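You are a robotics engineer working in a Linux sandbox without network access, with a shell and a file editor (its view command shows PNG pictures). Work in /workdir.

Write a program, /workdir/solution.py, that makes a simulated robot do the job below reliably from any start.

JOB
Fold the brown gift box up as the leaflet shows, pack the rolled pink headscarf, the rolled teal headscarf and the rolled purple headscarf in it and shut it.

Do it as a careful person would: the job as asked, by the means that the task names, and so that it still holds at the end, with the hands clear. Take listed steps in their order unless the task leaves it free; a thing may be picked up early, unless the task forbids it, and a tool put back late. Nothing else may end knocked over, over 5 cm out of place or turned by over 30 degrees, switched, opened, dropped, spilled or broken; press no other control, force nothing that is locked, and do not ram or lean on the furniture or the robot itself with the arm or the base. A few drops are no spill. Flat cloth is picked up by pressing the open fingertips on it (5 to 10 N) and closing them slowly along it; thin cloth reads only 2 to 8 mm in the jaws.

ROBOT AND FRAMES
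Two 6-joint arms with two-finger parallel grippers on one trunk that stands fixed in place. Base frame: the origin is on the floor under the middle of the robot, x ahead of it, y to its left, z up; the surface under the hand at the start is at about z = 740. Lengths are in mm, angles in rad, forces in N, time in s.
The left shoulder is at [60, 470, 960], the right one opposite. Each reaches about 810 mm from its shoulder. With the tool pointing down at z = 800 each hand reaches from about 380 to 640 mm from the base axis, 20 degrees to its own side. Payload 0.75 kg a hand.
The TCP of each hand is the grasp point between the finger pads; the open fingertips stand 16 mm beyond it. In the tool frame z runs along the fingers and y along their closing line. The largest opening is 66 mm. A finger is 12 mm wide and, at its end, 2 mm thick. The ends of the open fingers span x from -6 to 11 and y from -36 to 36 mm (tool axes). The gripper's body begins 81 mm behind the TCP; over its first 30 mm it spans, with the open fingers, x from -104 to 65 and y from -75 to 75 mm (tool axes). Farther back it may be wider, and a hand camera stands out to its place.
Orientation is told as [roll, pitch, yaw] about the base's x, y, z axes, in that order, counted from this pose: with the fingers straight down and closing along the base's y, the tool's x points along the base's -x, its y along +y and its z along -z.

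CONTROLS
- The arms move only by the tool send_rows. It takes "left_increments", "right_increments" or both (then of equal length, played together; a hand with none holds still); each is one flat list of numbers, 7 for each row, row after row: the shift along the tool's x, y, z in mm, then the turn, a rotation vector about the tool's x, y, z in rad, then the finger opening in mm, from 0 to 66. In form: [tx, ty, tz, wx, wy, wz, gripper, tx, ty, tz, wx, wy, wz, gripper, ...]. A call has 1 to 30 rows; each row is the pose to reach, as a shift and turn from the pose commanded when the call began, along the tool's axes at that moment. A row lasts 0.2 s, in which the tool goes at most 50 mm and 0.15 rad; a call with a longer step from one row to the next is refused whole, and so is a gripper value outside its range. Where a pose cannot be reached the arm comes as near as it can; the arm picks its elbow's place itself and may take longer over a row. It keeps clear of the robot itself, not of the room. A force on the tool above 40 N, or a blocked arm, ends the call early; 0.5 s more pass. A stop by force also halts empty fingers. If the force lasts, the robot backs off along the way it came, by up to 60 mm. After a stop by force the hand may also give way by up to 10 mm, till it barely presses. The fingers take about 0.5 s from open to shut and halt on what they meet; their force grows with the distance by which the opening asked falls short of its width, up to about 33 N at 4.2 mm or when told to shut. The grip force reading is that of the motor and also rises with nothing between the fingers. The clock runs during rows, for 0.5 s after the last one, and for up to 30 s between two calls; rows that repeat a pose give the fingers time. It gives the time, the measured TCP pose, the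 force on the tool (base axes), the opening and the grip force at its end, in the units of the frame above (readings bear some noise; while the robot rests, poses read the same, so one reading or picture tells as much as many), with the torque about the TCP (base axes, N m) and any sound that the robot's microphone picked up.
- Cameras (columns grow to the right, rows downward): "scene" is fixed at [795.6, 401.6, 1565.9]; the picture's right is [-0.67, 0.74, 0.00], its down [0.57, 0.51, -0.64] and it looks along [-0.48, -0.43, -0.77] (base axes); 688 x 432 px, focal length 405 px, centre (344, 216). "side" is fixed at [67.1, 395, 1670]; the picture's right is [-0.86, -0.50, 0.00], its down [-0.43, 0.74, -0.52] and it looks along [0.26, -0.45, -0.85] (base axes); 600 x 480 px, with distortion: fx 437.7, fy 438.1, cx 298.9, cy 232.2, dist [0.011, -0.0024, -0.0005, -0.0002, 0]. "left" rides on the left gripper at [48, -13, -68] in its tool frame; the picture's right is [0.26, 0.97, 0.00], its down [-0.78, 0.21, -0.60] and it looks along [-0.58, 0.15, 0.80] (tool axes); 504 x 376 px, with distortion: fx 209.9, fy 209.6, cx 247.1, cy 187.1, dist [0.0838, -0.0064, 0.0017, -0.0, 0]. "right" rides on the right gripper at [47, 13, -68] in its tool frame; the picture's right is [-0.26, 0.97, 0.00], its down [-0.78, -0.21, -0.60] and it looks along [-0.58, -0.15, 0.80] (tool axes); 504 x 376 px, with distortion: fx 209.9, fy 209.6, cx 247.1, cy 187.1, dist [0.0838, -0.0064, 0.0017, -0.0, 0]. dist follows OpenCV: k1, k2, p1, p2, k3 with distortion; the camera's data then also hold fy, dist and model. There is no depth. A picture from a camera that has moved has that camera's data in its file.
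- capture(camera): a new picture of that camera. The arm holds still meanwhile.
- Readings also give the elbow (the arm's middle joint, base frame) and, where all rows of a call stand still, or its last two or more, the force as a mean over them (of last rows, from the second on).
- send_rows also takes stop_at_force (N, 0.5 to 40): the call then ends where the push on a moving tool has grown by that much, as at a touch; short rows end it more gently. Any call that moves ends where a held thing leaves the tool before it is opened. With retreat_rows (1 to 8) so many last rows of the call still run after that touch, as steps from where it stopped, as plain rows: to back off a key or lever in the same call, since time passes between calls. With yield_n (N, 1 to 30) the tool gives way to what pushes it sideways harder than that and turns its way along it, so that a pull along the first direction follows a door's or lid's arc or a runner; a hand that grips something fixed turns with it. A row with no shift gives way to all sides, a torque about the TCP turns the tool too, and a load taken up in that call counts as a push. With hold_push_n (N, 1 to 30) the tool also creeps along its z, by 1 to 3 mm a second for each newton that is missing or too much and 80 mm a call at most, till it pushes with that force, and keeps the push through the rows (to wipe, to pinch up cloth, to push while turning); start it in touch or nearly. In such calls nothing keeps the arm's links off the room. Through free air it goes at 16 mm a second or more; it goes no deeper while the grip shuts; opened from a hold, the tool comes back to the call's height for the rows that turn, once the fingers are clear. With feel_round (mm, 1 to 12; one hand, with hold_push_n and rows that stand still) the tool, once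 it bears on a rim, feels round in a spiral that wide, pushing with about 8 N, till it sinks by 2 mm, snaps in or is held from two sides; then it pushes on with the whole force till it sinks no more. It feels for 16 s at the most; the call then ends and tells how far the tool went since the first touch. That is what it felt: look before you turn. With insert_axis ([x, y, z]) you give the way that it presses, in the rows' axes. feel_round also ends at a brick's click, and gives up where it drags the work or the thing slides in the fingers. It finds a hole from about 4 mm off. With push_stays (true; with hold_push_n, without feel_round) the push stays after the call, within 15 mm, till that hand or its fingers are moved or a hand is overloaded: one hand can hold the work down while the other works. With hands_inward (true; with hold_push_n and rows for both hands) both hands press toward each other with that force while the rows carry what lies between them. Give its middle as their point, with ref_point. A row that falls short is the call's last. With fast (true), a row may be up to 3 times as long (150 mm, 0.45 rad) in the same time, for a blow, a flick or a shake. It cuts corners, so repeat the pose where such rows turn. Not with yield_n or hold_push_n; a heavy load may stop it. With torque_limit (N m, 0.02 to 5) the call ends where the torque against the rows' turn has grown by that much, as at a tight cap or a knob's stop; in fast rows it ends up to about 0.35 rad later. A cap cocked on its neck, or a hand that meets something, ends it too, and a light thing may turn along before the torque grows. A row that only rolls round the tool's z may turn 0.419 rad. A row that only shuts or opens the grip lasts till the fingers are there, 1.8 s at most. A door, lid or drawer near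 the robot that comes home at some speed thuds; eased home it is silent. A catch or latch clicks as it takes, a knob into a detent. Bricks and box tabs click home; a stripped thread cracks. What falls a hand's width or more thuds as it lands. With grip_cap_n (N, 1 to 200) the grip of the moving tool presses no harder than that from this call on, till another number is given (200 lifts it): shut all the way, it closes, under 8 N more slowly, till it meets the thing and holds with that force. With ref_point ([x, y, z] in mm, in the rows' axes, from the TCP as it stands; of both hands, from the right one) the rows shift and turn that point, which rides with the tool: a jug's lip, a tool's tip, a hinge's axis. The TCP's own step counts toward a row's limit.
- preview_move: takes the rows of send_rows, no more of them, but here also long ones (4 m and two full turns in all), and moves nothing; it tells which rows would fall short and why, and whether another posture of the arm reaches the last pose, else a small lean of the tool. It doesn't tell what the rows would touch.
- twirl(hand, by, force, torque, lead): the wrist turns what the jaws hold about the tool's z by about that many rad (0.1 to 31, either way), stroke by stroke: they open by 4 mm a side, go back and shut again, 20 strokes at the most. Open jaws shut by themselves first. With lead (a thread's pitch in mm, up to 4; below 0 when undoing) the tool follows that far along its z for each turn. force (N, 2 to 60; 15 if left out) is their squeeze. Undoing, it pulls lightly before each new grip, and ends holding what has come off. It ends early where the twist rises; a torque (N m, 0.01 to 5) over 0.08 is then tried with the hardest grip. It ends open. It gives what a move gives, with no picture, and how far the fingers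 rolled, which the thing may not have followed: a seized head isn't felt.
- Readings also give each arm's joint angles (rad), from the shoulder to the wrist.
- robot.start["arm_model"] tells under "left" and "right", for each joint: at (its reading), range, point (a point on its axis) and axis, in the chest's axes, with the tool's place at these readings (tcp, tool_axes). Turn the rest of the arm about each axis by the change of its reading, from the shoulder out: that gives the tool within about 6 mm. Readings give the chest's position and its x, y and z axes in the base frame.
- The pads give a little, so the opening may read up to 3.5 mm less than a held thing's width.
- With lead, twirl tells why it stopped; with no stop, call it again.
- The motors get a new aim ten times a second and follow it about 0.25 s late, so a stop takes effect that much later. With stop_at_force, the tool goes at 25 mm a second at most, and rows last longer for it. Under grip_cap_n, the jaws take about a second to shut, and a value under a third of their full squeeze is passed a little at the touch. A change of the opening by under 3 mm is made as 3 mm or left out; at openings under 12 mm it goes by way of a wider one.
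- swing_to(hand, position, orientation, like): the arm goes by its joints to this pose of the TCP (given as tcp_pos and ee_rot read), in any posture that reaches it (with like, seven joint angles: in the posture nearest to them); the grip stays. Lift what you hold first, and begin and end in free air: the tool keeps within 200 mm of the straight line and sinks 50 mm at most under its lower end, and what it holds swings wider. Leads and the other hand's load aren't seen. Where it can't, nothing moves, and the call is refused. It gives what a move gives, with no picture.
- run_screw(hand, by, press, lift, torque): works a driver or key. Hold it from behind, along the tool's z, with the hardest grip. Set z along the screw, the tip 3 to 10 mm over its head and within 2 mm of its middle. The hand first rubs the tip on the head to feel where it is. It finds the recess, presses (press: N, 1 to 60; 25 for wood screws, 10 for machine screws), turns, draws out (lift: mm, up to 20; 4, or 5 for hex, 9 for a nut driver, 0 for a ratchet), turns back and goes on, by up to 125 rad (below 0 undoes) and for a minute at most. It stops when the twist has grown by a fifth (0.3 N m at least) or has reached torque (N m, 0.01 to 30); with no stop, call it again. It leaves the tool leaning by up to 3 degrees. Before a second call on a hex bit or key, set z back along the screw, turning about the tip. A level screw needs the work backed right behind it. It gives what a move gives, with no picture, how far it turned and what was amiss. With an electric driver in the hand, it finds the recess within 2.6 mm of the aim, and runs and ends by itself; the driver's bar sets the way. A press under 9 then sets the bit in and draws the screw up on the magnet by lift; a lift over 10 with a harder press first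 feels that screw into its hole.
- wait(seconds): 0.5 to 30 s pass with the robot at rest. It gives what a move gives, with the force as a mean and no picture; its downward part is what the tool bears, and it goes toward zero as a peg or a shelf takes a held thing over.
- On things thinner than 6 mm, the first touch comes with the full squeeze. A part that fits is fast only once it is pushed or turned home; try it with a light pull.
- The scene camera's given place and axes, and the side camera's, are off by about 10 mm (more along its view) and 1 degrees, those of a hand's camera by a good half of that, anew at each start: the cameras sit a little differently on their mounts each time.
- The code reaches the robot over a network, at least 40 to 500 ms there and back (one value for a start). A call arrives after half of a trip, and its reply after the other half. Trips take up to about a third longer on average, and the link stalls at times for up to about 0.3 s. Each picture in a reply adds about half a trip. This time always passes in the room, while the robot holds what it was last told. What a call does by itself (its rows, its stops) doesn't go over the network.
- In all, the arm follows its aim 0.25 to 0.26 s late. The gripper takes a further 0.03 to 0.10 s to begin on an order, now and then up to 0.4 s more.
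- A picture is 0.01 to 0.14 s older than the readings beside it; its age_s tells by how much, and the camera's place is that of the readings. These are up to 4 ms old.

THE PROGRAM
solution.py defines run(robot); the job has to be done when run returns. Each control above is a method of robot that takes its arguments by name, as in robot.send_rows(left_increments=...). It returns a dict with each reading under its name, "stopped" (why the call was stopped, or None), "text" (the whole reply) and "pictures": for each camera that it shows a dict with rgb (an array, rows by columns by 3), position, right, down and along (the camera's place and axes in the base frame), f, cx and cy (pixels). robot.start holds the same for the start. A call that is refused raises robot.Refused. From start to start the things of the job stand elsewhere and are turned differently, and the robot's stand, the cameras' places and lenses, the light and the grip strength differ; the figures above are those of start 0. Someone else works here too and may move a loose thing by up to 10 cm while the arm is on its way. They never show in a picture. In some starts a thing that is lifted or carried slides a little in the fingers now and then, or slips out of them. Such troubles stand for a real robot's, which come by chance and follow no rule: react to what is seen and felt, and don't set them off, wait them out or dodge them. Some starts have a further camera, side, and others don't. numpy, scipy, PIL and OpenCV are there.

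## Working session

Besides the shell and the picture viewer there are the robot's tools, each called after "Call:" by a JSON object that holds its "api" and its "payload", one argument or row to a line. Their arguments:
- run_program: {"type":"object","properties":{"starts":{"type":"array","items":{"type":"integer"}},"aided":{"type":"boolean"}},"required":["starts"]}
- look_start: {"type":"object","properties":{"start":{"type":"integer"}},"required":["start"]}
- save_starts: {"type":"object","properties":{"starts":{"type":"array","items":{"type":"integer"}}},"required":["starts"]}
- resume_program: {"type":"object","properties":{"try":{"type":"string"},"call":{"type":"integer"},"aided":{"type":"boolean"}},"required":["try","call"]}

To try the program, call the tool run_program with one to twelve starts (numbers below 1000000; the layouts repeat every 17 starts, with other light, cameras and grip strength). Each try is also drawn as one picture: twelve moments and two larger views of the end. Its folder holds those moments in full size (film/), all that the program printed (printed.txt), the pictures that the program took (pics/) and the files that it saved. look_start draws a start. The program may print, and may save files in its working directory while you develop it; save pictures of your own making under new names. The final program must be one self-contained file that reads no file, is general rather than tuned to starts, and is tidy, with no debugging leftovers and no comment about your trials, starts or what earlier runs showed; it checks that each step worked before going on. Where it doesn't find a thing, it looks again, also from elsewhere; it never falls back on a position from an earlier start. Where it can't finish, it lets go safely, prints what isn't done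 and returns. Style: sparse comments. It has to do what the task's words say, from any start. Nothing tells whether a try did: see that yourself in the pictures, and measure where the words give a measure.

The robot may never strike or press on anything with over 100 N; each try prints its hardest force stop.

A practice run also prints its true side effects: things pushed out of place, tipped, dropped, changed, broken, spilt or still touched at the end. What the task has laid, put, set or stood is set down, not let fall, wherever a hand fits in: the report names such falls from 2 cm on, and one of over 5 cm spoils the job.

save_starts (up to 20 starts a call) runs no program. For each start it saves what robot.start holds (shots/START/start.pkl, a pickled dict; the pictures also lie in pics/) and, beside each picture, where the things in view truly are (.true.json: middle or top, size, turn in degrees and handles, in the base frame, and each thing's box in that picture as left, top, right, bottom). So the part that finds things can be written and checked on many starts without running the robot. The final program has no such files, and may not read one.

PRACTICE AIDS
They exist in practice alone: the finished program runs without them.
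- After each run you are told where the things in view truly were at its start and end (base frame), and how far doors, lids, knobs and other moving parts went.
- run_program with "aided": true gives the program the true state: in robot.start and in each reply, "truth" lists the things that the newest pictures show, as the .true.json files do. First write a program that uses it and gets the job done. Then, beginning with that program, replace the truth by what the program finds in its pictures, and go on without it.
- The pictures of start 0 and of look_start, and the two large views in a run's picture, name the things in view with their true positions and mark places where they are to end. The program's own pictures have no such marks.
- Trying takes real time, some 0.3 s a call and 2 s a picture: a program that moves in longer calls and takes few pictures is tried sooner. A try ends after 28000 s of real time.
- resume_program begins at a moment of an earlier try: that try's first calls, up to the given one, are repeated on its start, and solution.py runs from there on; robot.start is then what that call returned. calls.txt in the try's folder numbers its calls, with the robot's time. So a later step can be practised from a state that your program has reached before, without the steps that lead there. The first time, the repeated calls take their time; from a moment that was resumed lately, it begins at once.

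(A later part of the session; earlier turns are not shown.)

```bash
cd /workdir; ls runs | tail -8; python3 dev/rep.py '055*' | cut -c1-900; cat dev/lg.sh
```

```text
054_start6
054_start9
055_start19
055_start22
055_start26
055_start28
055_start29
055_start31
== 055_start19
gauge [-1.1 -1.2  0.2] pi [-1.7  0.9 -0.1] te [-1.5 -0.4  1.2] pu [-1.1  0.3  1.6] leaf [714.    4.7] 17
 |s0 92:side+=16 124:side+=76 159:side+=79 |s1 182:side-=23 213:side-=76 |s2 247:fe+=81 |s3 285:be+=79(mv -8,-2,-1) |s4 > 318:base 352:fe-=80 |s5 389:be-=80 |s6 437:top12 463:top50 |s7 > 495:base 516:front29(mv -8,-2,0)(sh 0.42)(ERR [-7.4, -1.5, 0.1]){side+:(71,79),side-:(81,72)}
  rolling the front wall in: the box isn't as it should be
 532:front27 ~587 ~594 627:front89 |s8 651:wing+=11 679:wing+=89 |s9 > 714:base 738:wing-=21 771:wing-=96 |s10 795:flap25 823:flap49 |s11 853:back17,lid0 877:back34,lid9 |s12 922:base |s13 972:base |s14 1021:base |s15 1047:back90,lid62{backear+:(83,90),wing+:(78,89),backear-:(82,90)} 1070:back87,lid89(sh 0.54){backear+:(82,89),wing+:(78,89),backear-:(78,89)} 1089:back87,lid89{flap:(50,87),backear+:(84,89),wing+:(78,89),backear-:(83,89)} |s16
== 055_start22
gauge [ 5.4 10.5  1.4] pi [-7.6 -3.1  2. ] te [ 5.2 -2.2  4.3] pu [ 4.9 -2.5  3. ] leaf [664.1 147.3] 13
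 |s0 ~107
  TROUBLE 110 ['stops so far: 1, the hardest at 51 N', 'stopped in row 7 (right hand): the force on the tool passed its limit at 51 N (the readings ar
  raising the far side: stopped in row 7 (right hand): the force on the tool passed its limit at 51 N (the readings are from after the stop); 
 127:side+=0 > 159:base(mv 7,16,-3) 181:side+=12 208:side+=76 |s1 > 239:base 260:side-=17 291:side-=80 |s2 > 320:base 357:fe+=83 |s3 ~381 398:be+=85 |s4 438:fe-=83 |s5 475:be-=81(ERR [3.5, -0.9, 0.0]) |s6 > 507:base 529:top8(ERR [3.4, -0.7, -0.4]) 554:top50 |s7 > 587:base > 616:base 634:front23(ERR [3.5, -0.0, -0.1]){top:(53,48)}
  TROUBLE 694 ['stops so far: 2, the hardest at 51 N', 'stopped in row 2 (right hand): the force on the tool passed its limit at 46 N (the readings ar
  rolling the front wall in: stopped in row 2 (right hand): the force on the tool passed its limit at 46 N (the readings are from after the st
 714:front88 |s8 736:wing+=15(ERR [4.9, -1.5, -0.0]) 764:wing+=92 |s9 > 797:base(mv 0,6,-0)(ERR [3.9, -0.6, -0.0]) 819:wing-=15(ERR [4.3, 0.9, 0.0]) 852:wing-=96(ERR [4.3, -0.9, -0.0]) |s10 874:flap27(ERR [5.1, -2.0, 0.0]) 900:flap51(ERR [4.4, 0.3, -0.1]) |s11 928:back17,lid0(ERR [4.3, -1.5, -0.3]) 952:back37,lid2(ERR [4.3, -0.9, 0.1]) |s12 999:base(ERR [3.8, -1.0, -0.3]) |s13 1044:base(ERR [3.3, -1.0, -0.2]) |s14 1084:base(ERR [3.2, -0.8, -0.2]) |s15
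  shutting the lid: the lid doesn't come over
 1117:back48,lid33(ERR [3.7, -1.9, -0.1]) 1139:back90,lid63(ERR [3.5, 0.5, -0.2]){backear+:(84,90),wing+:(78,92),backear-:(82,90)} 1160:back86,lid89(sh 0.53)(ERR [3.2, -0.3, -0.4]){lid:(89,95),flap:(92,85),backear+:(84,90),wing+:(77,91),backear-:(78,90)} 1179:back86,lid90(ERR [3.8, -1.7, -0.0]){lid:(90,95),flap:(50,85),backear+:(84,90),wing+:(77,91),backear-:(82,89)} |s16
== 055_start26
gauge [4.9 2.7 0.2] pi [-1.4 -1.8  0.3] te [  1.2  -1.8 -20.5] pu [ 0.5 -5.3  2.2] leaf [510.7 -22. ] 4
 |s0 92:side+=12 124:side+=76 |s1 > 156:base(mv -17,-2,-4) > 186:base > 217:base 240:side-=4
  raising the near side: the side- stayed flat
 257:side-=0 277:side-=32 306:side-=76 |s2 > 337:base 374:fe+=81(mv -6,2,-0) |s3 409:be+=80(mv -7,0,-1) |s4 > 440:base
  TROUBLE 451 ["left hand out of reach, approached as far as the arm can: row 1 (row 1: the arm would meet the robot's body; short by 5.0 mm and 0.0 r
  folding in the near front ear: a pose was out of reach
 471:fe-=2(mv 9,5,-1) 507:fe-=81 |s5 548:be-=79 |s6 > 602:base 625:top11{frontear+:(75,80)} 653:top51 |s7 > 685:base 703:front29(sh 0.42)(ERR [-5.3, -2.5, 0.3]){side+:(70,77),side-:(80,73),backear-:(74,79)}
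  rolling the front wall in: the box isn't as it should be
 719:front26
  TROUBLE 793 ['stops so far: 1, the hardest at 56 N', 'stopped in row 2 (right hand): the force on the tool passed its limit at 56 N (the readings ar
  rolling the front wall in: stopped in row 2 (right hand): the force on the tool passed its limit at 56 N (the readings are from after the st
 813:front88 |s8 > 847:base(mv 1,10,-2)(sh 0.54) 871:wing+=19 896:wing+=91 |s9 > 928:base 951:wing-=24{wing+:(96,90)} 984:wing-=96 |s10 1006:flap31 1029:flap46 |s11 1083:back17,lid0 1107:back34,lid6{backear-:(78,84)} |s12 ~1119
  packing the pink headscarf: the headscarf is not in the fingers
 1136:base 1198:base |s13 1250:base |s14 1296:base |s15
  shutting the lid: the lid doesn't come over
 1331:back48,lid33 1355:back91,lid62{backear+:(82,90),wing+:(75,90),backear-:(83,90)} 1379:back87,lid92{flap:(91,84),backear+:(82,90),wing+:(75,90),backear-:(83,90)} 1398:back87,lid89{lid:(89,95),backear+:(84,90),wing+:(75,90),backear-:(84,89)} |s16
== 055_start28
gauge [0.4 4.3 1.1] pi [-4.   0.6 -0.2] te [3.8 1.3 0.4] pu [-5.2 -0.7  4.1] leaf [539.3  51. ] 12
 |s0 93:side+=19 124:side+=77 |s1 > 156:base(mv -3,-9,2) 180:side-=17 211:side-=80 |s2 ~232 254:fe+=89(mv -7,1,-0) |s3 > 288:base 324:be+=82(mv -6,1,-1) |s4 > 356:base 393:fe-=83 |s5 433:be-=81 |s6 > 464:base 485:top11 513:top51 |s7 560:front30(sh 0.54)
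  TROUBLE 627 ['stops so far: 1, the hardest at 52 N', 'stopped in row 2 (right hand): the force on the tool passed its limit at 52 N (the readings ar
  rolling the front wall in: stopped in row 2 (right hand): the force on the tool passed its limit at 52 N (the readings are from after the st
 647:front88 |s8 > 680:base 701:wing+=20 728:wing+=92 |s9 > 760:base 782:wing-=10 812:wing-=97 |s10 835:flap31 858:flap49 |s11 888:back22,lid-4 912:back38,lid3 |s12 981:base |s13 1024:base |s14 1070:base |s15
  shutting the lid: the lid doesn't come over
 1103:back48,lid33 1127:back91,lid61{backear+:(82,90),wing+:(77,92),backear-:(83,90)} 1148:back87,lid85{backear+:(80,89),wing+:(77,91),backear-:(78,89)} 1168:back86,lid90{flap:(50,86),backear+:(82,90),wing+:(77,91),backear-:(83,90)} |s16
== 055_start29
gauge [-2.5 -0.2 -0.2] pi [ 2.1 -2.1 -1.4] te [ 2.6 -1.5 -2.4] pu [ 0.7 -0.7  1. ] leaf [491.2 -29.7] -1
 |s0 93:side+=16 122:side+=76 158:side+=81 |s1 > 218:base(mv -4,-8,1) > 280:base(mv 3,-9,2) 301:side-=13 329:side-=78 |s2 > 362:base(mv 5,14,-5) > 418:base(mv 4,10,-0) 455:fe+=82 |s3 490:be+=81(mv -6,-2,-1) |s4 > 524:base(mv -1,-7,0) 562:fe-=79 |s5 > 591:base 628:be-=81(mv 7,-0,1) |s6 > 657:base 679:top12 710:top54 |s7 > 743:base(mv 2,9,-1) 762:front26(sh 0.52) ~802
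  TROUBLE 820 ['stops so far: 1, the hardest at 54 N', 'stopped in row 2 (right hand): the force on the tool passed its limit at 54 N (the readings ar
  rolling the front wall in: stopped in row 2 (right hand): the force on the tool passed its limit at 54 N (the readings are from after the st
 840:front88 |s8 > 874:base(mv -0,9,-1) 897:wing+=9 924:wing+=91 |s9 > 958:base(mv 4,9,1) 981:wing-=2
  folding in the near wing: the wing- stayed flat
 997:wing-=0 1019:wing-=5
  folding in the near wing: the wing- stayed flat
 1035:wing-=2 1057:wing-=2
  folding in the near wing: the wing- stayed flat
 1073:wing-=2 1092:wing-=0
  folding in the near wing: the wing- stayed flat
 1108:wing-=1 confirm 1111 0.03 [-16.  -10.  -17.2] 1129:wing-=1
  folding in the near wing: the wing- stayed flat
 1145:wing-=1 1167:wing-=13 1201:wing-=96 |s10 1224:flap41 1251:flap51 |s11 1281:back23,lid-4{wing+:(55,91)} 1305:back36,lid2 |s12 1355:base |s13 1411:base |s14 1461:base |s15
  shutting the lid: the lid doesn't come over
 1496:back48,lid32 1518:back90,lid62{backear+:(84,90),wing+:(82,91),backear-:(83,90)} 1538:back87,lid85{flap:(104,91),backear+:(84,89),wing+:(62,91),backear-:(80,89),wing-:(96,90)} 1558:back81,lid96{back:(81,87),flap:(50,87),backear+:(84,90),wing+:(63,90),backear-:(83,90),wing-:(98,90)} |s16
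== 055_start31
gauge [ 2.3  0.7 -0.1] pi [-0.2  1.2  0.2] te [ 1.   1.3 -2.8] pu [-0.6 -0.9  1.8] leaf [ 535.6 -121. ] 18
 |s0
  TROUBLE 75 ["left hand out of reach, approached as far as the arm can: row 1 (row 1: the arm would meet the robot's body; short by 3.0 mm and 0.0 ra
  raising the far side: a pose was out of reach
 93:side+=0 113:side+=0
  raising the far side: the side+ stayed flat
 130:side+=0
  TROUBLE 135 ["left hand out of reach, approached as far as the arm can: row 1 (row 1: the arm would meet the robot's body; short by 8.0 mm and 0.017
  raising the far side: a pose was out of reach
 152:side+=0 175:side+=14{backear+:(6,0)} 205:side+=80 |s1 > 268:base(mv -21,1,-4) > 297:base 319:side-=0
  raising the near side: the side- stayed flat
 336:side-=0 356:side-=18 385:side-=83 |s2 > 415:base 451:fe+=83 |s3 > 488:base 526:be+=80 |s4 > 557:base 588:fe-=82 |s5 625:be-=81 |s6 > 689:base(mv 6,-10,2) 711:top12 737:top53{top:(53,47),inner:(0,5)} |s7 > 768:base{inner:(0,5)} 785:front26(sh 0.50){inner:(0,5)} ~830 ~832 871:front89 |s8 > 906:base 925:wing+=11 957:wing+=97 |s9 > 989:base 1010:wing-=29 1040:wing-=96 |s10 1063:flap34 1088:flap50 |s11 1121:back19,lid-1 1145:back38,lid2 |s12 1196:base |s13 1248:base |s14 1290:base{flap:(55,49)} |s15
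  shutting the lid: the lid doesn't come over
 1325:back48,lid33 1348:back90,lid61{backear+:(84,90),backear-:(83,90)} 1372:back88,lid91(sh 0.52){flap:(92,84),backear+:(84,89),backear-:(79,89)} 1391:back87,lid89{lid:(89,95),flap:(50,84),backear+:(84,89),backear-:(83,89)} |s16
#!/bin/bash
# lg.sh RUN from to [l|r]
f=/workdir/runs/$1/log.txt
case $4 in
r) awk -v a=$2 -v b=$3 '$1>=a && $1<=b' $f | sed -E 's/ t[0-9]+ l tip\[[^]]*\] m\S* o\S* (F\[[^]]*\])[^|]*\| / \1 /; s/ q5=\S*//; s/ +/ /g' | cut -c1-130;;
l) awk -v a=$2 -v b=$3 '$1>=a && $1<=b' $f | sed -E 's/ t[0-9]+//; s/ q5=\S* \| r tip\[[^]]*\] m\S* o\S* (F\[[^]]*\]) w\S* g\S* q5=\S*/ R\1/; s/ +/ /g' | cut -c1-130;;
*) awk -v a=$2 -v b=$3 '$1>=a && $1<=b' $f | sed -E 's/ t[0-9]+//; s/ q5=\S*//g; s/ +/ /g' | cut -c1-170;;
esac
```

```bash
cd /workdir; for s in 19 22 26 28 29 31; do echo == $s; grep -E "rolled|squeezed|down [0-9]+ [0-9]" runs/055_start$s/dbg.txt | cut -c1-220; done
```

```text
== 19
  592 rolled tips [-26.2  26.4   2.1  30.4] w28.1/28 g2 F[-0.5 -0.8  4.9] d[0.5 0.7] H[ 1.9 -0.9 17.4] [396.0, -21.0] 1.0  {'top': 97.0, 'inner': 45.9, 'front': 90.2, 'front ear+': 89.8, 'front ear-': 89.8, 'side+': 90.1
  604 squeezed tips [-9.6 13.8  3.4 17.2] w13.0/0 g25 F[-2.4 -5.1  2. ] d[1.7 1.3] H[-2.3  5.2 22.7] [399.0, -20.0] 2.0 2 {'inner': 110.5, 'top': 69.5, 'back': 2.5}
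  606 down 0 0 tips [-9.5 11.4  0.2 12.6] w9.4/0 g25 F[ 1.7  0.8 -2.6] d[2.2 1.3] H[-0.2  2.6 17.7] [399.0, -20.0] 2.0 1 {'back': 0.6}
  608 down 12 0 tips [-9.2  9.5  0.5 10.8] w9.4/0 g24 F[ 2.8 -0.7 16.1] d[1.9 1.6] H[ 0.1  2.1 16.8] [399.0, -20.0] 2.0  {'inner': 109.5, 'top': 70.6}
  610 down 18 2 tips [-9.1  8.   4.9 11.4] w14.0/0 g25 F[-2.8 -8.2 18.4] d[1.9 1.6] H[-1.7  3.3 18.7] [399.0, -20.0] 2.0  {'inner': 100.4, 'top': 80.0}
== 22
  679 rolled tips [-21.8  19.8   3.   23.5] w24.6/28 g4 F[0.4 1.9 4.9] d[-1.3  0.1] H[ 0.2 -2.4 26. ] [388.0, -33.0] -2.0  {'inner': 52.2, 'top': 97.0, 'front': 90.3, 'front ear+': 89.8, 'front ear-': 89.8, 'side+': 90.3
  687 squeezed tips [-8.2  7.3  6.7 11.4] w15.0/0 g24 F[-1.5 -4.1  1.9] d[-0.3  0.7] H[ 0.6  2.1 24.3] [388.0, -33.0] -2.0  {'inner': 109.9, 'top': 70.1, 'side+': 89.1, 'side-': 89.1}
  689 down 0 0 tips [-7.7  7.8  2.5  9.3] w9.9/0 g25 F[0.2 0.5 1.5] d[-0.9  1.1] H[ 1.7  1.4 25.2] [388.0, -33.0] -1.0  {}
  691 down 12 0 tips [-7.8  8.4  2.5  9.9] w9.9/0 g25 F[-5.8 -6.7 22.5] d[-0.9  1.2] H[ 2.  -1.6 23.3] [388.0, -33.0] -1.0  {'inner': 106.5, 'top': 73.7}
  693 down 18 2 tips [-7.2  5.9  7.7  9.9] w15.0/0 g24 F[-6.2 -9.8 27. ] d[-0.4  0.8] H[ 1.2 -1.3 22.6] [388.0, -32.0] -1.0  {'inner': 100.1, 'top': 80.3}
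== 26
  778 rolled tips [-26.2  22.4   3.3  26.3] w29.3/28 g3 F[-0.5 -3.   8. ] d[-1.2  0.3] H[ 1.3 -2.6 22.5] [366.0, 26.0] 1.0  {'top': 98.2, 'inner': 46.0, 'front': 90.5, 'front ear+': 90.2, 'front ear-': 90.2, 'side+': 90.
  786 squeezed tips [-7.5  8.   6.9 11.9] w14.5/0 g24 F[ -8.9 -13.2   5.6] d[-1.   1.7] H[ 0.2  4.  27.6] [367.0, 27.0] 1.0  {'inner': 109.5, 'top': 70.6}
  788 down 0 0 tips [-7.8  9.4  2.1 10.7] w9.5/0 g24 F[ 0.2 -0.4  4.9] d[-1.1  1.8] H[ 0.9  1.9 22.4] [367.0, 27.0] 1.0  {}
  790 down 12 0 tips [-7.   9.2  2.9 10.5] w9.5/0 g24 F[-0.4 -4.6 21.7] d[-0.6  1.4] H[ 2.4  1.2 22.4] [367.0, 27.0] 1.0  {'inner': 106.8, 'top': 73.4}
  792 down 18 2 tips [-7.6  7.2  6.7 10.8] w14.3/0 g24 F[ -6.8 -12.9  28.1] d[-0.7  1.5] H[ 0.   2.5 23.5] [367.0, 27.0] 1.0  {'inner': 100.3, 'top': 80.1}
== 28
  606 rolled tips [-24.4  23.8   3.6  27.7] w27.8/28 g3 F[-1.8 -0.1  6.5] d[ 0.3 -0.5] H[-3.8  0.6 24.9] [381.0, -31.0] 4.0  {'top': 90.8, 'inner': 56.5, 'front': 90.1, 'front ear+': 92.0, 'back ear+': 84.3, 'front ear-'
  614 squeezed tips [-7.2  8.9  6.6 12.4] w13.9/0 g31 F[-2.7 -4.5  4.6] d[ 0.6 -0.4] H[-2.   2.6 25.5] [382.0, -31.0] 5.0  {'inner': 110.3, 'top': 69.7, 'front ear+': 90.0, 'front ear-': 90.0}
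  616 down 0 0 tips [-7.2  9.4  2.4 10.7] w9.3/0 g32 F[-2.3 -0.3  1.9] d[ 0.6 -0.3] H[-2.2  2.7 24.6] [382.0, -31.0] 5.0  {}
  618 down 12 0 tips [-7.6 10.1  2.1 11.4] w9.3/0 g33 F[-3.4 -4.7 22.8] d[ 0.9 -0. ] H[-1.1  1.4 22.3] [382.0, -31.0] 5.0  {}
  620 down 18 0 tips [-7.5  8.2  6.4 11.7] w13.9/0 g33 F[-3.4 -7.1 29.3] d[ 1.3 -0.4] H[-1.   1.7 23.8] [382.0, -31.0] 5.0  {'inner': 102.8, 'top': 77.6}
  622 down 22 0 tips [-7.5  8.2  6.4 11.7] w13.9/0 g33 F[-2.4 -6.4 34.8] d[ 1.3 -0.4] H[-2.3  2.4 23.5] [382.0, -31.0] 5.0  {'top': 78.6}
  624 down 0 0 tips [-7.6  8.1  3.6 10. ] w11.0/0 g26 F[-0.8  0.   2.3] d[ 0.8 -0.4] H[-3.2  3.8 25.2] [383.0, -31.0] 5.0  {}
  626 down 22 2 tips [-6.8  5.4  9.1 10.3] w16.2/0 g33 F[-2.6 -6.8 31.9] d[ 1.2 -0.3] H[-0.7  1.8 23.1] [383.0, -31.0] 5.0  {'inner': 101.0}
== 29
  805 rolled tips [-23.4  19.6   5.1  23.5] w28.3/28 g2 F[2.8 4.8 4.1] d[ 1.3 -0.3] H[-3.2 -5.9 24.5] [367.0, 42.0] -1.0  {'inner': 55.2, 'top': 98.3, 'front': 90.2, 'front ear+': 89.8, 'front ear-': 89.8, 'side+': 90.3,
  813 squeezed tips [-8.5 12.2  4.6 15.5] w13.1/0 g33 F[-4.  -6.5  2.8] d[2.  0.4] H[-0.7  1.4 26. ] [367.0, 42.0] 0.0  {'inner': 109.7, 'top': 70.4}
  815 down 0 0 tips [-8.8 13.5  0.8 14.6] w9.2/0 g33 F[-0.1  0.7  3.3] d[2.3 0.1] H[-0.7 -0.8 25.8] [368.0, 43.0] 0.0  {}
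  817 down 12 0 tips [-8.6 12.4  0.9 13.7] w9.2/0 g33 F[-3.7 -7.2 23.9] d[2.3 0.1] H[ 1.4 -1.5 22.8] [368.0, 43.0] 0.0  {'inner': 108.8, 'top': 71.4}
  819 down 18 2 tips [-8.7 10.5  4.3 13.6] w12.9/0 g33 F[-3.5 -8.8 28.4] d[2.3 0.1] H[ 0.8 -0.6 24.2] [368.0, 43.0] 0.0  {'inner': 100.7, 'top': 79.8}
== 31
  836 rolled tips [-24.4  22.3   2.4  25.8] w26.6/28 g2 F[1.6 4.1 4.4] d[ 0.2 -1.4] H[ 1.2 -4.1 16.2] [362.0, 31.0] -1.0  {'top': 98.0, 'inner': 51.8, 'front': 90.3, 'front ear+': 89.8, 'front ear-': 89.8, 'side+': 90.2,
  848 squeezed tips [-9.5 18.5  2.  21.2] w11.4/0 g30 F[-1.5 -3.2  2.8] d[0.9 0. ] H[-2.5  5.  22.3] [362.0, 32.0] 0.0 2 {'inner': 110.6, 'top': 69.4, 'back': 2.2}
  850 down 0 0 tips [-9.1 14.   0.4 15.2] w9.2/0 g23 F[ 1.8  2.5 -1. ] d[ 1.1 -0.3] H[-0.8  4.2 18.2] [363.0, 32.0] 0.0  {'back': 0.0}
  852 down 12 0 tips [-9.5 15.1  0.  16.3] w9.2/0 g23 F[-1.9 -3.8 16.5] d[ 0.9 -0.1] H[ 1.2  1.4 17.9] [363.0, 32.0] 0.0  {}
  854 down 18 2 tips [-9.5 13.   3.5 16.1] w13.0/0 g32 F[-1.6 -4.6 24.8] d[1.3 0. ] H[-0.4  2.3 18.5] [363.0, 32.0] 0.0  {'inner': 100.7, 'top': 79.8}
```

```bash
cd /workdir; cat src/47_find.py src/48_fit.py
```

```text
# ---------------------------------------------------------------- finding things on the table

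HUES = {"pink": rad(-42), "teal": rad(153), "purple": rad(-120)}


class Scarf:
    """A roll that lies with its length along its own y."""
    WIDTH, LENGTH, HEIGHT = 42.0, 100.0, 25.0
    SKIN = np.array([(21 * np.cos(a), y, 12.5 * (1 + np.sin(a))) for a in np.linspace(0, np.pi, 5) for y in np.linspace(-50, 50, 9)])

    def __init__(self, x, y, yaw):
        self.x, self.y, self.yaw = x, y, yaw

    @property
    def middle(self):
        return vec(self.x, self.y, TABLE + self.HEIGHT / 2)

    def at(self, points):
        return points @ rot_z(self.yaw).T + (self.x, self.y, TABLE)

    def points(self):
        return self.at(self.SKIN)


def stencil(shapes, yaw, size):
    """Weighted outlines, turned by yaw and drawn on the plan's cells."""
    image = np.zeros((2 * size + 1,) * 2, np.float32)
    for weight, outline in shapes:
        cells = np.array(outline) @ rot_z(yaw)[:2, :2].T / CELL + size
        cv2.fillPoly(image, [np.round(16 * (cells[:, ::-1])).astype(np.int32)], float(weight), shift=4)
    return image


def best_match(plan, stencils, near=None, pull=0.0):
    """Where on the plan which stencil fits best: x, y, yaw and the share of a perfect score."""
    best = 0, 0, 0, -np.inf
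    cost = 0 if near is None else pull * np.linalg.norm(PLAN[..., :2] - near, axis=2)
    for yaw, image in stencils.items():
        score = cv2.filter2D(plan.astype(np.float32), -1, image, borderType=cv2.BORDER_CONSTANT) / np.abs(image).sum() - cost
        i, j = np.unravel_index(score.argmax(), score.shape)
        if score[i, j] > best[3]:
            best = *PLAN[i, j, :2], yaw, score[i, j]
    return best


def blank_stencil(yaw):
    card = stencil([(1, panel[3]) for panel in PANELS.values()], yaw, 85)
    halo = cv2.dilate(card, cv2.getStructuringElement(cv2.MORPH_ELLIPSE, (19, 19)))
    return 2 * card - halo


def find_blank(views, yaws=rad(np.arange(-90, 90, 3)), **prior):
    plan = sum(v.seen(2 * v.card() - 1, PLAN) for v in views)
    *place, score = best_match(np.clip(plan, -1, 1), {yaw: blank_stencil(yaw) for yaw in yaws}, **prior)
    return Box(*place) if score > 0.15 else None


def line_up(view, box):
    """Shifts a picture's camera over the table until the blank in it lies on the given one."""
    seen = find_blank([view], box.yaw + rad(np.arange(-12, 13, 2)), near=(box.x, box.y), pull=3e-4)
    if seen:
        swing = rot_z(box.yaw - seen.yaw)
        view.p, view.R = box.at(0, 0, 0) + swing @ (view.p - seen.at(0, 0, 0)), swing @ view.R


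def block(x, y0, y1):
    return [(-x, y0), (x, y0), (x, y1), (-x, y1)]


def find_scarf(views, name):
    """A roll is two coloured ends with a pale band between them."""
    shapes = [(-0.5, block(33, -62, 62)), (0, block(22, -51, 51)), (1, block(19, 15, 48)), (1, block(19, -48, -15)), (-1, block(19, -7, 7))]
    stencils = {yaw: stencil(shapes, yaw, 18) for yaw in rad(np.arange(0, 180, 6))}
    found = []
    for view in views:
        colour = view.colour(HUES[name])
        x, y, yaw, score = best_match(view.seen(colour, PLAN + 14 * UP), stencils)
        scarf = trim_scarf(view, colour, Scarf(x, y, yaw)) if score > 0.13 else None
        if scarf and view.inside(uv := view.project(scarf.points())).all() and view.clear(uv).mean() > 0.75:
            found.append((np.linalg.norm(view.p - scarf.middle) + 500 * (view.hand is None) - 500 * score, scarf))
    return min(found, key=lambda f: f[0])[1] if found else None


def trim_scarf(view, colour, scarf):
    """Takes place and turn from the outline of all the colour near a first guess, if that has a roll's size."""
    grid = np.stack(np.meshgrid(np.arange(-32, 33.0), np.arange(-62, 63.0), [14]), -1).reshape(-1, 3)
    points = scarf.at(grid)
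    points = points[view.seen(colour, points) > 0.6, :2].astype(np.float32)
    if len(points) < 200:
        return None
    m = cv2.moments(cv2.convexHull(points))
    yaw = 0.5 * np.arctan2(2 * m["mu11"], m["mu20"] - m["mu02"]) - np.pi / 2
    width, length = np.ptp(points @ rot_z(yaw)[:2, :2], axis=0)
    return Scarf(m["m10"] / m["m00"], m["m01"] / m["m00"], wrap(yaw, np.pi)) if length > 78 and width > 24 else None


def leaflet_score(views, places, margin):
    """How much paler than its surroundings a leaflet's sheet is at each place (x, y, yaw)."""
    half, up = Leaflet.WIDTH / 2, vec(np.sin(Leaflet.LEAN), 0, np.cos(Leaflet.LEAN))
    pairs = [(up * margin + (0, y, 0), vec(-margin, y, 0)) for y in np.linspace(margin - half, half - margin, 14)]
    pairs += [(up * s + (0, side * (half - margin), 0), up * s + (0, side * (half + margin), 0))
              for side in (-1, 1) for s in np.linspace(20, 200, 6)]
    x, y, z = np.array(pairs).transpose(2, 0, 1)[:, None]
    X, Y, yaw = places.T[..., None, None]
    c, s = np.cos(yaw), np.sin(yaw)
    points = np.stack([X + c * x - s * y, Y + s * x + c * y, TABLE + z + 0 * X], -1)
    score = 0
    for view in views:
        uv = view.project(points)
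        level = sample(cv2.morphologyEx(view.red, cv2.MORPH_CLOSE, np.ones((3, 3), np.uint8)), uv)
        pale = sample(np.abs(view.tint), uv[..., 0, :], 0) < 0.2
        rise = np.clip(level[..., 0] - level[..., 1], -0.05, 0.25) - 0.04
        facing = ((view.p[0] - X) * c + (view.p[1] - Y) * s)[:, 0] < (view.p[2] - TABLE) * up[0] / up[2] - 100
        score = score + (np.where(pale, rise, -0.09) * view.clear(uv).all(-1) * facing).sum(1)
    return score


def find_leaflet(views):
    around = lambda *axes: np.stack(np.meshgrid(*axes), -1).reshape(-1, 3)
    places = around(np.arange(400, 860, 18), np.arange(-400, 401, 25), rad(np.arange(-60, 61, 6)))
    for margin in (20, 12, 6, 4):
        score = leaflet_score(views, places, margin)
        best, steps = places[np.argsort(-score)[:8]], np.linspace(-1, 1, 7) * margin
        places = (best[:, None] + around(0.8 * steps, steps, steps / 250)).reshape(-1, 3)
        if margin == 12 and score.max() < 2:
            return None
    return Leaflet(*best[0])


def find_table(views, things):
    """The plan's cells that the pictures show as plain table, or that lie under the things' points."""
    votes = 0
    for view in views:
        level, plain = view.seen(view.red, PLAN), view.seen(np.abs(view.tint), PLAN) < 0.07
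        usual = np.median(level[plain & (level > 0)])
        votes = votes + (level > 0) * np.where(plain & (level < usual + 0.13) & (level > usual - 0.45), 1, -1)
    gap = cKDTree(things[:, :2]).query(PLAN[..., :2])[0]
    return binary_closing(votes > 0, iterations=2) | (gap < 40) & (PLAN[..., 0] > things[:, 0].min() - 10)


# ---------------------------------------------------------------- the half-folded box in pictures

def edge_points(outline, step=6):
    """Points all round a panel, and the way its edge runs at each."""
    corners = np.array([(x, y, CARD / 2) for x, y in outline])
    sides = [(a, b, int(np.linalg.norm(b - a) / step) + 1) for a, b in zip(corners, np.roll(corners, -1, 0))]
    return np.array([(a + (b - a) * (i + 0.5) / n, unit(b - a)) for a, b, n in sides for i in range(n)])


def fences(outline):
    """A panel as seven half-planes."""
    corners = np.array(outline)
    normals = unit(np.roll(corners, -1, 0) - corners)[:, ::-1] * (1, -1)
    normals *= np.sign(((corners - corners.mean(0)) * normals).sum(1))[:, None]
    return np.resize(np.c_[normals, (normals * corners).sum(1)], (7, 3))


PANEL_EDGES = [edge_points(panel[3]) for panel in PANELS.values()]
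EDGE_POINTS, EDGE_WAYS = np.vstack(PANEL_EDGES).transpose(1, 0, 2)
EDGE_OWNERS = np.repeat(np.arange(len(PANELS)), [len(e) for e in PANEL_EDGES])
EDGE_SPANS = [np.flatnonzero(EDGE_OWNERS == i) for i in range(len(PANELS))]
FENCES = np.array([fences(panel[3]) for panel in PANELS.values()])


def stacked(box):
    return [np.array(part) for part in zip(*box.frames().values())]


def placed(F, t, owners, points):
    return np.einsum("nij,nj->ni", F[owners], points) + t[owners]


def first_hit(F, t, eye, points):
    """How far from the eye the ray through each point first meets card."""
    start, rays = np.einsum("pji,pj->pi", F, eye - t)[:, None], unit(points - eye) @ F
    depth = (CARD / 2 - start[..., 2]) / (rays[..., 2] + 1e-9)
    where = start[..., :2] + depth[..., None] * rays[..., :2]
    inside = (where @ FENCES[..., :2].transpose(0, 2, 1) < FENCES[:, None, :, 2] + 0.5).all(2)
    return np.where(inside & (depth > 0), depth, np.inf).min(0)


class Sight:
    """One picture of the box, to compare guesses of its place and folds with."""

    def __init__(self, view):
        self.view, self.shade = view, np.log(view.light + 10)
        card = view.card()
        self.card = np.clip(view.tint.real / CARD_TINT.real, 0, 1)
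        known = (view.hidden == 0) & ((card > 0) | (np.abs(view.tint) < 0.15))
        self.votes = cv2.resize(((2 * card - 1) * known).astype(np.float32), None, fx=0.25, fy=0.25, interpolation=cv2.INTER_AREA)

    def cover(self, points):
        """How much more card than table a guess covers, given its edge points."""
        uv = np.round(self.view.project(points) - 1.5).clip(-3e4, 3e4).astype(np.int32)
        ahead = (points - self.view.p) @ self.view.R[:, 2] > 6
        mask = np.zeros(self.votes.shape, np.uint8)
        for own in EDGE_SPANS:
            if ahead[own].sum() > 2:
                cv2.fillPoly(mask, [uv[own][ahead[own]]], 1, shift=2)
        return float((self.votes * mask).sum())

    def edges(self, F, t, chosen, reach):
        """The edges in sight: panel, place on it, normal in the picture, and where and how plainly each is seen."""
        view, owners = self.view, EDGE_OWNERS[chosen]
        P, way = placed(F, t, owners, EDGE_POINTS[chosen]), placed(F, 0 * t, owners, EDGE_WAYS[chosen])
        across, own = unit(np.cross(P - view.p, way)), np.linalg.norm(P - view.p, axis=1)
        here, a, b = first_hit(F, t, view.p, np.vstack([P, P + 2.5 * across, P - 2.5 * across])).reshape(3, -1)
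        across[a < b] *= -1
        P = P + across * CARD / 2 * np.abs((across * F[owners, :, 2]).sum(1, keepdims=True))
        uv = view.project(P)
        run = view.project(P + way) - uv
        n = unit(run)[:, ::-1] * (1, -1)
        n *= np.sign(((view.project(P + across) - uv) * n).sum(1))[:, None]
        ok = (here > own - 4) & (np.maximum(a, b) > own + 8) & view.clear(uv + 2 * n) & view.clear(uv - 2 * n)
        owners, P, uv, n, free = owners[ok], P[ok], uv[ok], n[ok], np.isinf(np.maximum(a, b))[ok]
        steps = np.arange(-reach - 0.5, reach + 0.6, 0.5)
        line = uv[:, None] + steps[:, None] * n[:, None]
        drop = lambda image, by: sample(image, line - by * n[:, None]) - sample(image, line + by * n[:, None])
        strength = np.where(free[:, None], drop(self.card, 1.5) / 0.6, np.abs(drop(self.shade, 1)) / 0.2)
        off, height = peak(strength * view.clear(line), steps)
        local = np.einsum("nji,nj->ni", F[owners], P - t[owners])
        weight = np.clip(np.linalg.norm(run[ok], axis=1), 0, 1) * np.where(free, 1, 0.6)
        return owners, local, n, uv + off[:, None] * n, np.clip(height, 0, 1), weight

    def score(self, box, names=()):
        F, t = stacked(box)
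        score = self.cover(placed(F, t, EDGE_OWNERS, EDGE_POINTS))
        if names:
            *_, height, weight = self.edges(F, t, np.isin(EDGE_OWNERS, [list(PANELS).index(n) for n in names]), 1)
            score += 4 * weight @ (height - 0.4)
        return score


def find_place(sights, box, span):
    """The place within span of a guess in which the box covers most card."""
    F, t = stacked(Box(0, 0, 0, box.angles))
    points, place = placed(F, t, EDGE_OWNERS, EDGE_POINTS), vec(box.x, box.y, box.yaw)
    score = lambda p: sum(s.cover(points @ rot_z(p[2]).T + (p[0], p[1], 0)) for s in sights)
    steps = np.array(list(product((0, -1, 1), repeat=3))) / (1, 1, 160)
    while span > 1:
        best = max(place + span * steps, key=score)
        span, place = span / (2 if (best == place).all() else 1), best
    return Box(*place, box.angles)


def find_fold(sights, box, name, expected):
    """Tries one crease at all its angles."""
    names = family(name)
    length = np.abs((np.vstack([PANEL_POINTS[n] for n in names])[:, :2] - PANELS[name][1]) @ PANELS[name][2]).max()

    def score(angle):
        guess = box.copy(**{name: angle})
        sunk = TABLE - 4 - guess.points(names)[:, 2].min()
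        return sum(s.score(guess, names) for s in sights) - 0.15 * abs(angle - expected) - 20 * max(sunk, 0)

    least = -60 if "ear" in name else -12 if name == "lid" else 0
    step = np.degrees(3 / min(length, 70))
    return box.copy(**{name: max([box.angles[name], *np.arange(least, 93 if name in ("back", "front") else 112, step)], key=score)})


def find_bend(sights, box, name, child):
    """Tries a wall and the panel beyond it at all their angles together."""
    guesses = [box.copy(**{name: a, child: b}) for a in range(0, 91, 9) for b in range(-9, 100, 9)]
    return max([box] + guesses, key=lambda guess: sum(s.score(guess) for s in sights))


def trim_box(sights, box, frozen, reaches=(5, 3, 2)):
    """Fits place and folds to the edges; each camera may be turned a little."""
    names = [n for n in list(PANELS)[1:] if n not in frozen]
    spread = np.r_[8, 8, 0.08, [0.3 if abs(box.angles[n]) < 2 else 4 for n in names], [0.003] * 3 * len(sights)]
    moved = lambda x: Box(box.x + x[0], box.y + x[1], box.yaw + x[2], box.angles | {n: box.angles[n] + a for n, a in zip(names, x[3:])})
    x = np.zeros(len(spread))
    for reach in reaches:
        seen = [s.edges(*stacked(moved(x)), slice(None), reach) for s in sights]
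        weight = np.concatenate([0.3 * weight * (height > 0.45) for *_, height, weight in seen])

        def error(x):
            F, t = stacked(moved(x))
            return np.concatenate([((s.view.project(placed(F, t, owners, local), R=turn(r) @ s.view.R) - uv) * n).sum(1)
                                   for s, (owners, local, n, uv, *_), r in zip(sights, seen, x[3 + len(names):].reshape(-1, 3))])

        off = error(x)
        J, change = np.stack([(error(x + e) - off) * 100 for e in np.diag(spread / 100)], 1), np.zeros(len(x))
        for _ in range(8):
            w = weight / (1 + ((off + J @ change) / (reach / 3)) ** 2)
            change = -np.linalg.solve((J.T * w) @ J + np.eye(len(x)), (J.T * w) @ off + x / spread)
        x = x + change * spread
    return moved(x), w.sum() / max(sum(0.3 * s[-1].sum() for s in seen), 10)


def find_box(views, guesses, names, known):
    """The box as the pictures show it, and the share of its edges that they bear out."""
    sights, found = [Sight(v) for v in views], []
    for guess, folds_first in product(guesses, (False, True)):
        box = guess.copy(**known)
        if not folds_first:
            box = trim_box(sights, find_place(sights, box, 8), known)[0]
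        for pair in (("back", "lid"), ("front", "top")):
            if folds_first and pair[0] in names and pair[1] not in known:
                box = find_bend(sights, box, *pair)
        for name in names:
            tucked = PANELS[name][0] == "lid" and box.angles["back"] + box.angles["lid"] > 172
            if name not in known and not tucked:
                box = find_fold(sights, box, name, guess.angles[name])
        box, share = trim_box(sights, find_place(sights, box, 8) if folds_first else box, known)
        found.append((sum(s.score(box, PANELS) for s in sights), box, share))
    return max(found, key=lambda f: f[0])[1:]
```

```bash
cd /workdir; dev/lg.sh 055_start31 70 76; echo; dev/lg.sh 055_start31 131 136; echo; dev/lg.sh 055_start26 441 452; grep -E "^  (9[5-9][0-9]|1[01][0-9][0-9]) (sweep|poked|dragged)" runs/055_start29/dbg.txt | cut -c1-200
```

```text
71 l tip[228.3 29. 768.3] m421.4 o4 F[-1.5 1.6 1.3] w36.1 g0 | r tip[ 286.4 -366.7 978.7] m6.4 o3 F[0.8 0.6 0.4] w66.0 g0 
72 l tip[231.4 30.3 770.5] m1.8 o5 F[ 2. -2.6 -2.1] w36.1 g0 | r tip[ 286.4 -366.7 978.7] m6.4 o3 F[1.9 0.5 0.4] w66.0 g0 
74 l tip[233.6 31. 748.2] m22.7 o5 F[-1.3 1.8 2.3] w36.1 g0 | r tip[ 286.1 -366.8 978.5] m6.4 o3 F[ 0.5 0. -0.2] w66.0 g0 
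75 l tip[233.5 31. 746. ] m2.3 o37 F[ 2.6 0.5 22.6] w36.1 g0 | r tip[ 286.1 -366.8 978.5] m6.4 o3 F[ 0.5 0.9 -0.5] w66.0 g0 
76 l tip[233.1 30.9 746.2] m0.5 o0 F[0.1 2. 9.2] w36.1 g0 | r tip[ 286.1 -366.8 978.5] m6.4 o3 F[0.9 0.2 0.3] w66.0 g0 

131 l tip[229.9 33.1 770.3] m140.8 o11 F[-1. 2.9 1.2] w36.1 g0 | r tip[ 284.9 -371.4 976. ] m3.6 o6 F[ 1.9 -0.2 -0.9] w66.0 g0 
132 l tip[228.2 32.2 769.9] m1.6 o10 F[-1.7 1.1 0.8] w36.1 g0 | r tip[ 284.9 -371.4 976. ] m3.6 o6 F[1. 0.5 0.3] w66.0 g0 
134 l tip[231.3 32.1 746.9] m23.9 o10 F[-2. 2.3 4. ] w36.1 g1 | r tip[ 284.9 -371.4 976. ] m3.6 o6 F[-0.1 1.2 -0.1] w66.0 g0 
135 l tip[231.8 31.6 746.8] m2.9 o21 F[ 1.4 -2.1 14.1] w36.1 g0 | r tip[ 285.1 -371.8 976. ] m3.6 o5 F[ 0.7 0.3 -0.2] w66.0 g0 
136 l tip[231.8 31.5 746.8] m0.1 o0 F[0. 1.7 8.5] w36.1 g0 | r tip[ 285.1 -371.8 976. ] m3.6 o5 F[ 1.5 0.3 -0.1] w66.0 g0 

441 l tip[265.8 -7.8 819.8] m109.3 o18 F[ 1.4 -3.4 -1. ] w43.8 g0 | r tip[ 286.1 -372. 976.6] m3.6 o5 F[ 0.3 -0.3 0.4] w66.0 g0 
442 l tip[266.3 -7.5 821.5] m0.7 o19 F[ 2. -1.6 -2.5] w43.8 g0 | r tip[ 286.1 -372. 976.6] m3.6 o5 F[0.8 0. 1. ] w66.0 g0 
444 l tip[276.7 -21.3 748.9] m75.1 o13 F[-1.4 2.8 1.3] w15.8 g0 | r tip[ 286.1 -372. 977.1] m4.0 o5 F[0.6 1.2 0.9] w66.0 g0 
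445 l tip[277.9 -23.3 747.3] m4.0 o10 F[-1. 2.6 2. ] w4.8 g0 | r tip[ 286.1 -372. 977.1] m4.0 o5 F[ 0.2 0.4 -0.3] w66.0 g0 
446 l tip[277.9 -21.7 744.3] m1.8 o31 F[ 2.1 -2.1 20.1] w5.3 g1 | r tip[ 286.1 -372. 977.1] m4.0 o5 F[0.1 1. 0.4] w66.0 g0 
448 l tip[278.1 -21.6 744.3] m1.9 o31 F[ 0.8 -0.9 22.7] w5.3 g2 | r tip[ 259.6 -126.9 800.5] m327.0 o4 F[ 0.8 -0.1 0.7] w0.0 g19 
449 l tip[278.1 -21.6 744.3] m1.9 o31 F[ 1.5 -1.4 22.3] w5.3 g1 | r tip[ 259. -125.4 771.7] m30.1 o3 F[0. 0.8 1.2] w0.0 g20 
450 l tip[278.1 -21.6 744.3] m1.9 o31 F[ 1.8 -1.2 21.9] w5.3 g1 | r tip[ 283.7 -136. 772.7] m27.0 o10 F[-3.3 -0.7 1.7] w0.0 g19 
451 l tip[278.1 -21.6 744.3] m1.9 o34 F[ 0.9 0.7 21.5] w5.5 g2 | r tip[ 291.3 -135.1 772.9] m6.4 o22 F[-2.3 -2. 2.9] w0.0 g19 
452 l tip[278.1 -22.1 745.4] m1.2 o1 F[-0.3 4.4 12.2] w4.8 g0 | r tip[ 291.9 -134.6 773.3] m7.1 o21 F[-2.6 -1.5 2.1] w0.0 g19 
  966 sweep wing- left [ 0.  0.  1. 66.  6. 12.] 9 w35.9/36 g0 F[ 1.4  3.7 20.1] [385.0, -76.0] 1.0  {}
  974 poked tips [-67.1  35.8  -1.1  29.3] w66.0/66 g0 F[ 0.1 -0.3 -1.5] d[-1.6 -1.5] H[ 7.7  3.9 14.5] [384.0, -76.0] 0.0  {}
  1005 sweep wing- left [ 0.  0.  1. 66.  6. 12.] 9 w36.1/36 g0 F[ 1.3  1.3 21.3] [383.0, -77.0] 0.0  {}
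  1012 poked tips [-67.   35.3  -1.   28.8] w66.0/66 g0 F[-1.1  0.  -2.2] d[ 3.1 -2.3] H[ 5.2  0.5 14.7] [384.0, -78.0] -2.0  {}
  1043 sweep wing- left [ 0.  0.  1. 66.  6. 12.] 11 w35.9/36 g0 F[ 7.1  6.7 16. ] [383.0, -79.0] -2.0  {}
  1050 poked tips [-65.3  36.1   0.7  29.4] w66.0/66 g0 F[-1.6 -0.2 -2.2] d[ 1.5 -0.7] H[ 4.3 -2.2 15.4] [383.0, -79.0] -3.0  {}
  1080 sweep wing- left [ 0.  0.  1. 66. 12. 12.] 13 w35.9/36 g0 F[ 0.8  1.5 20.2] [382.0, -80.0] -3.0  {}
  1085 poked tips [-65.2  36.6   0.9  30. ] w66.0/66 g0 F[-0.4  0.9 -1.1] d[ 1.1 -0.2] H[ 7.2  0.9 15.3] [382.0, -79.0] -5.0  {}
  1116 sweep wing- left [18.  0. -1. 66. 12. 40.] 10 w35.9/36 g0 F[-2.1 -0.5 18.1] [381.0, -80.0] -5.0  {}
  1122 poked tips [-63.2  37.2   2.8  30.3] w66.0/66 g0 F[ 0.  -0.4 -1.9] d[ 2.1 -2. ] H[ 6.6  2.4 15.7] [380.0, -80.0] -7.0  {}
  1151 sweep wing- right [  0. -28.   1.  66.  12.  12.] 11 w36.1/36 g1 F[ 2.5 -1.6 21. ] [379.0, -81.0] -7.0  {}
  1160 poked tips [-33.3  26.9  33.1  22.8] w66.0/66 g0 F[-12.5   1.1   0.4] d[1.2 0.3] H[10.9 -0.2 25. ] [379.0, -81.0] -7.0  {'wing-': 35.6}
```

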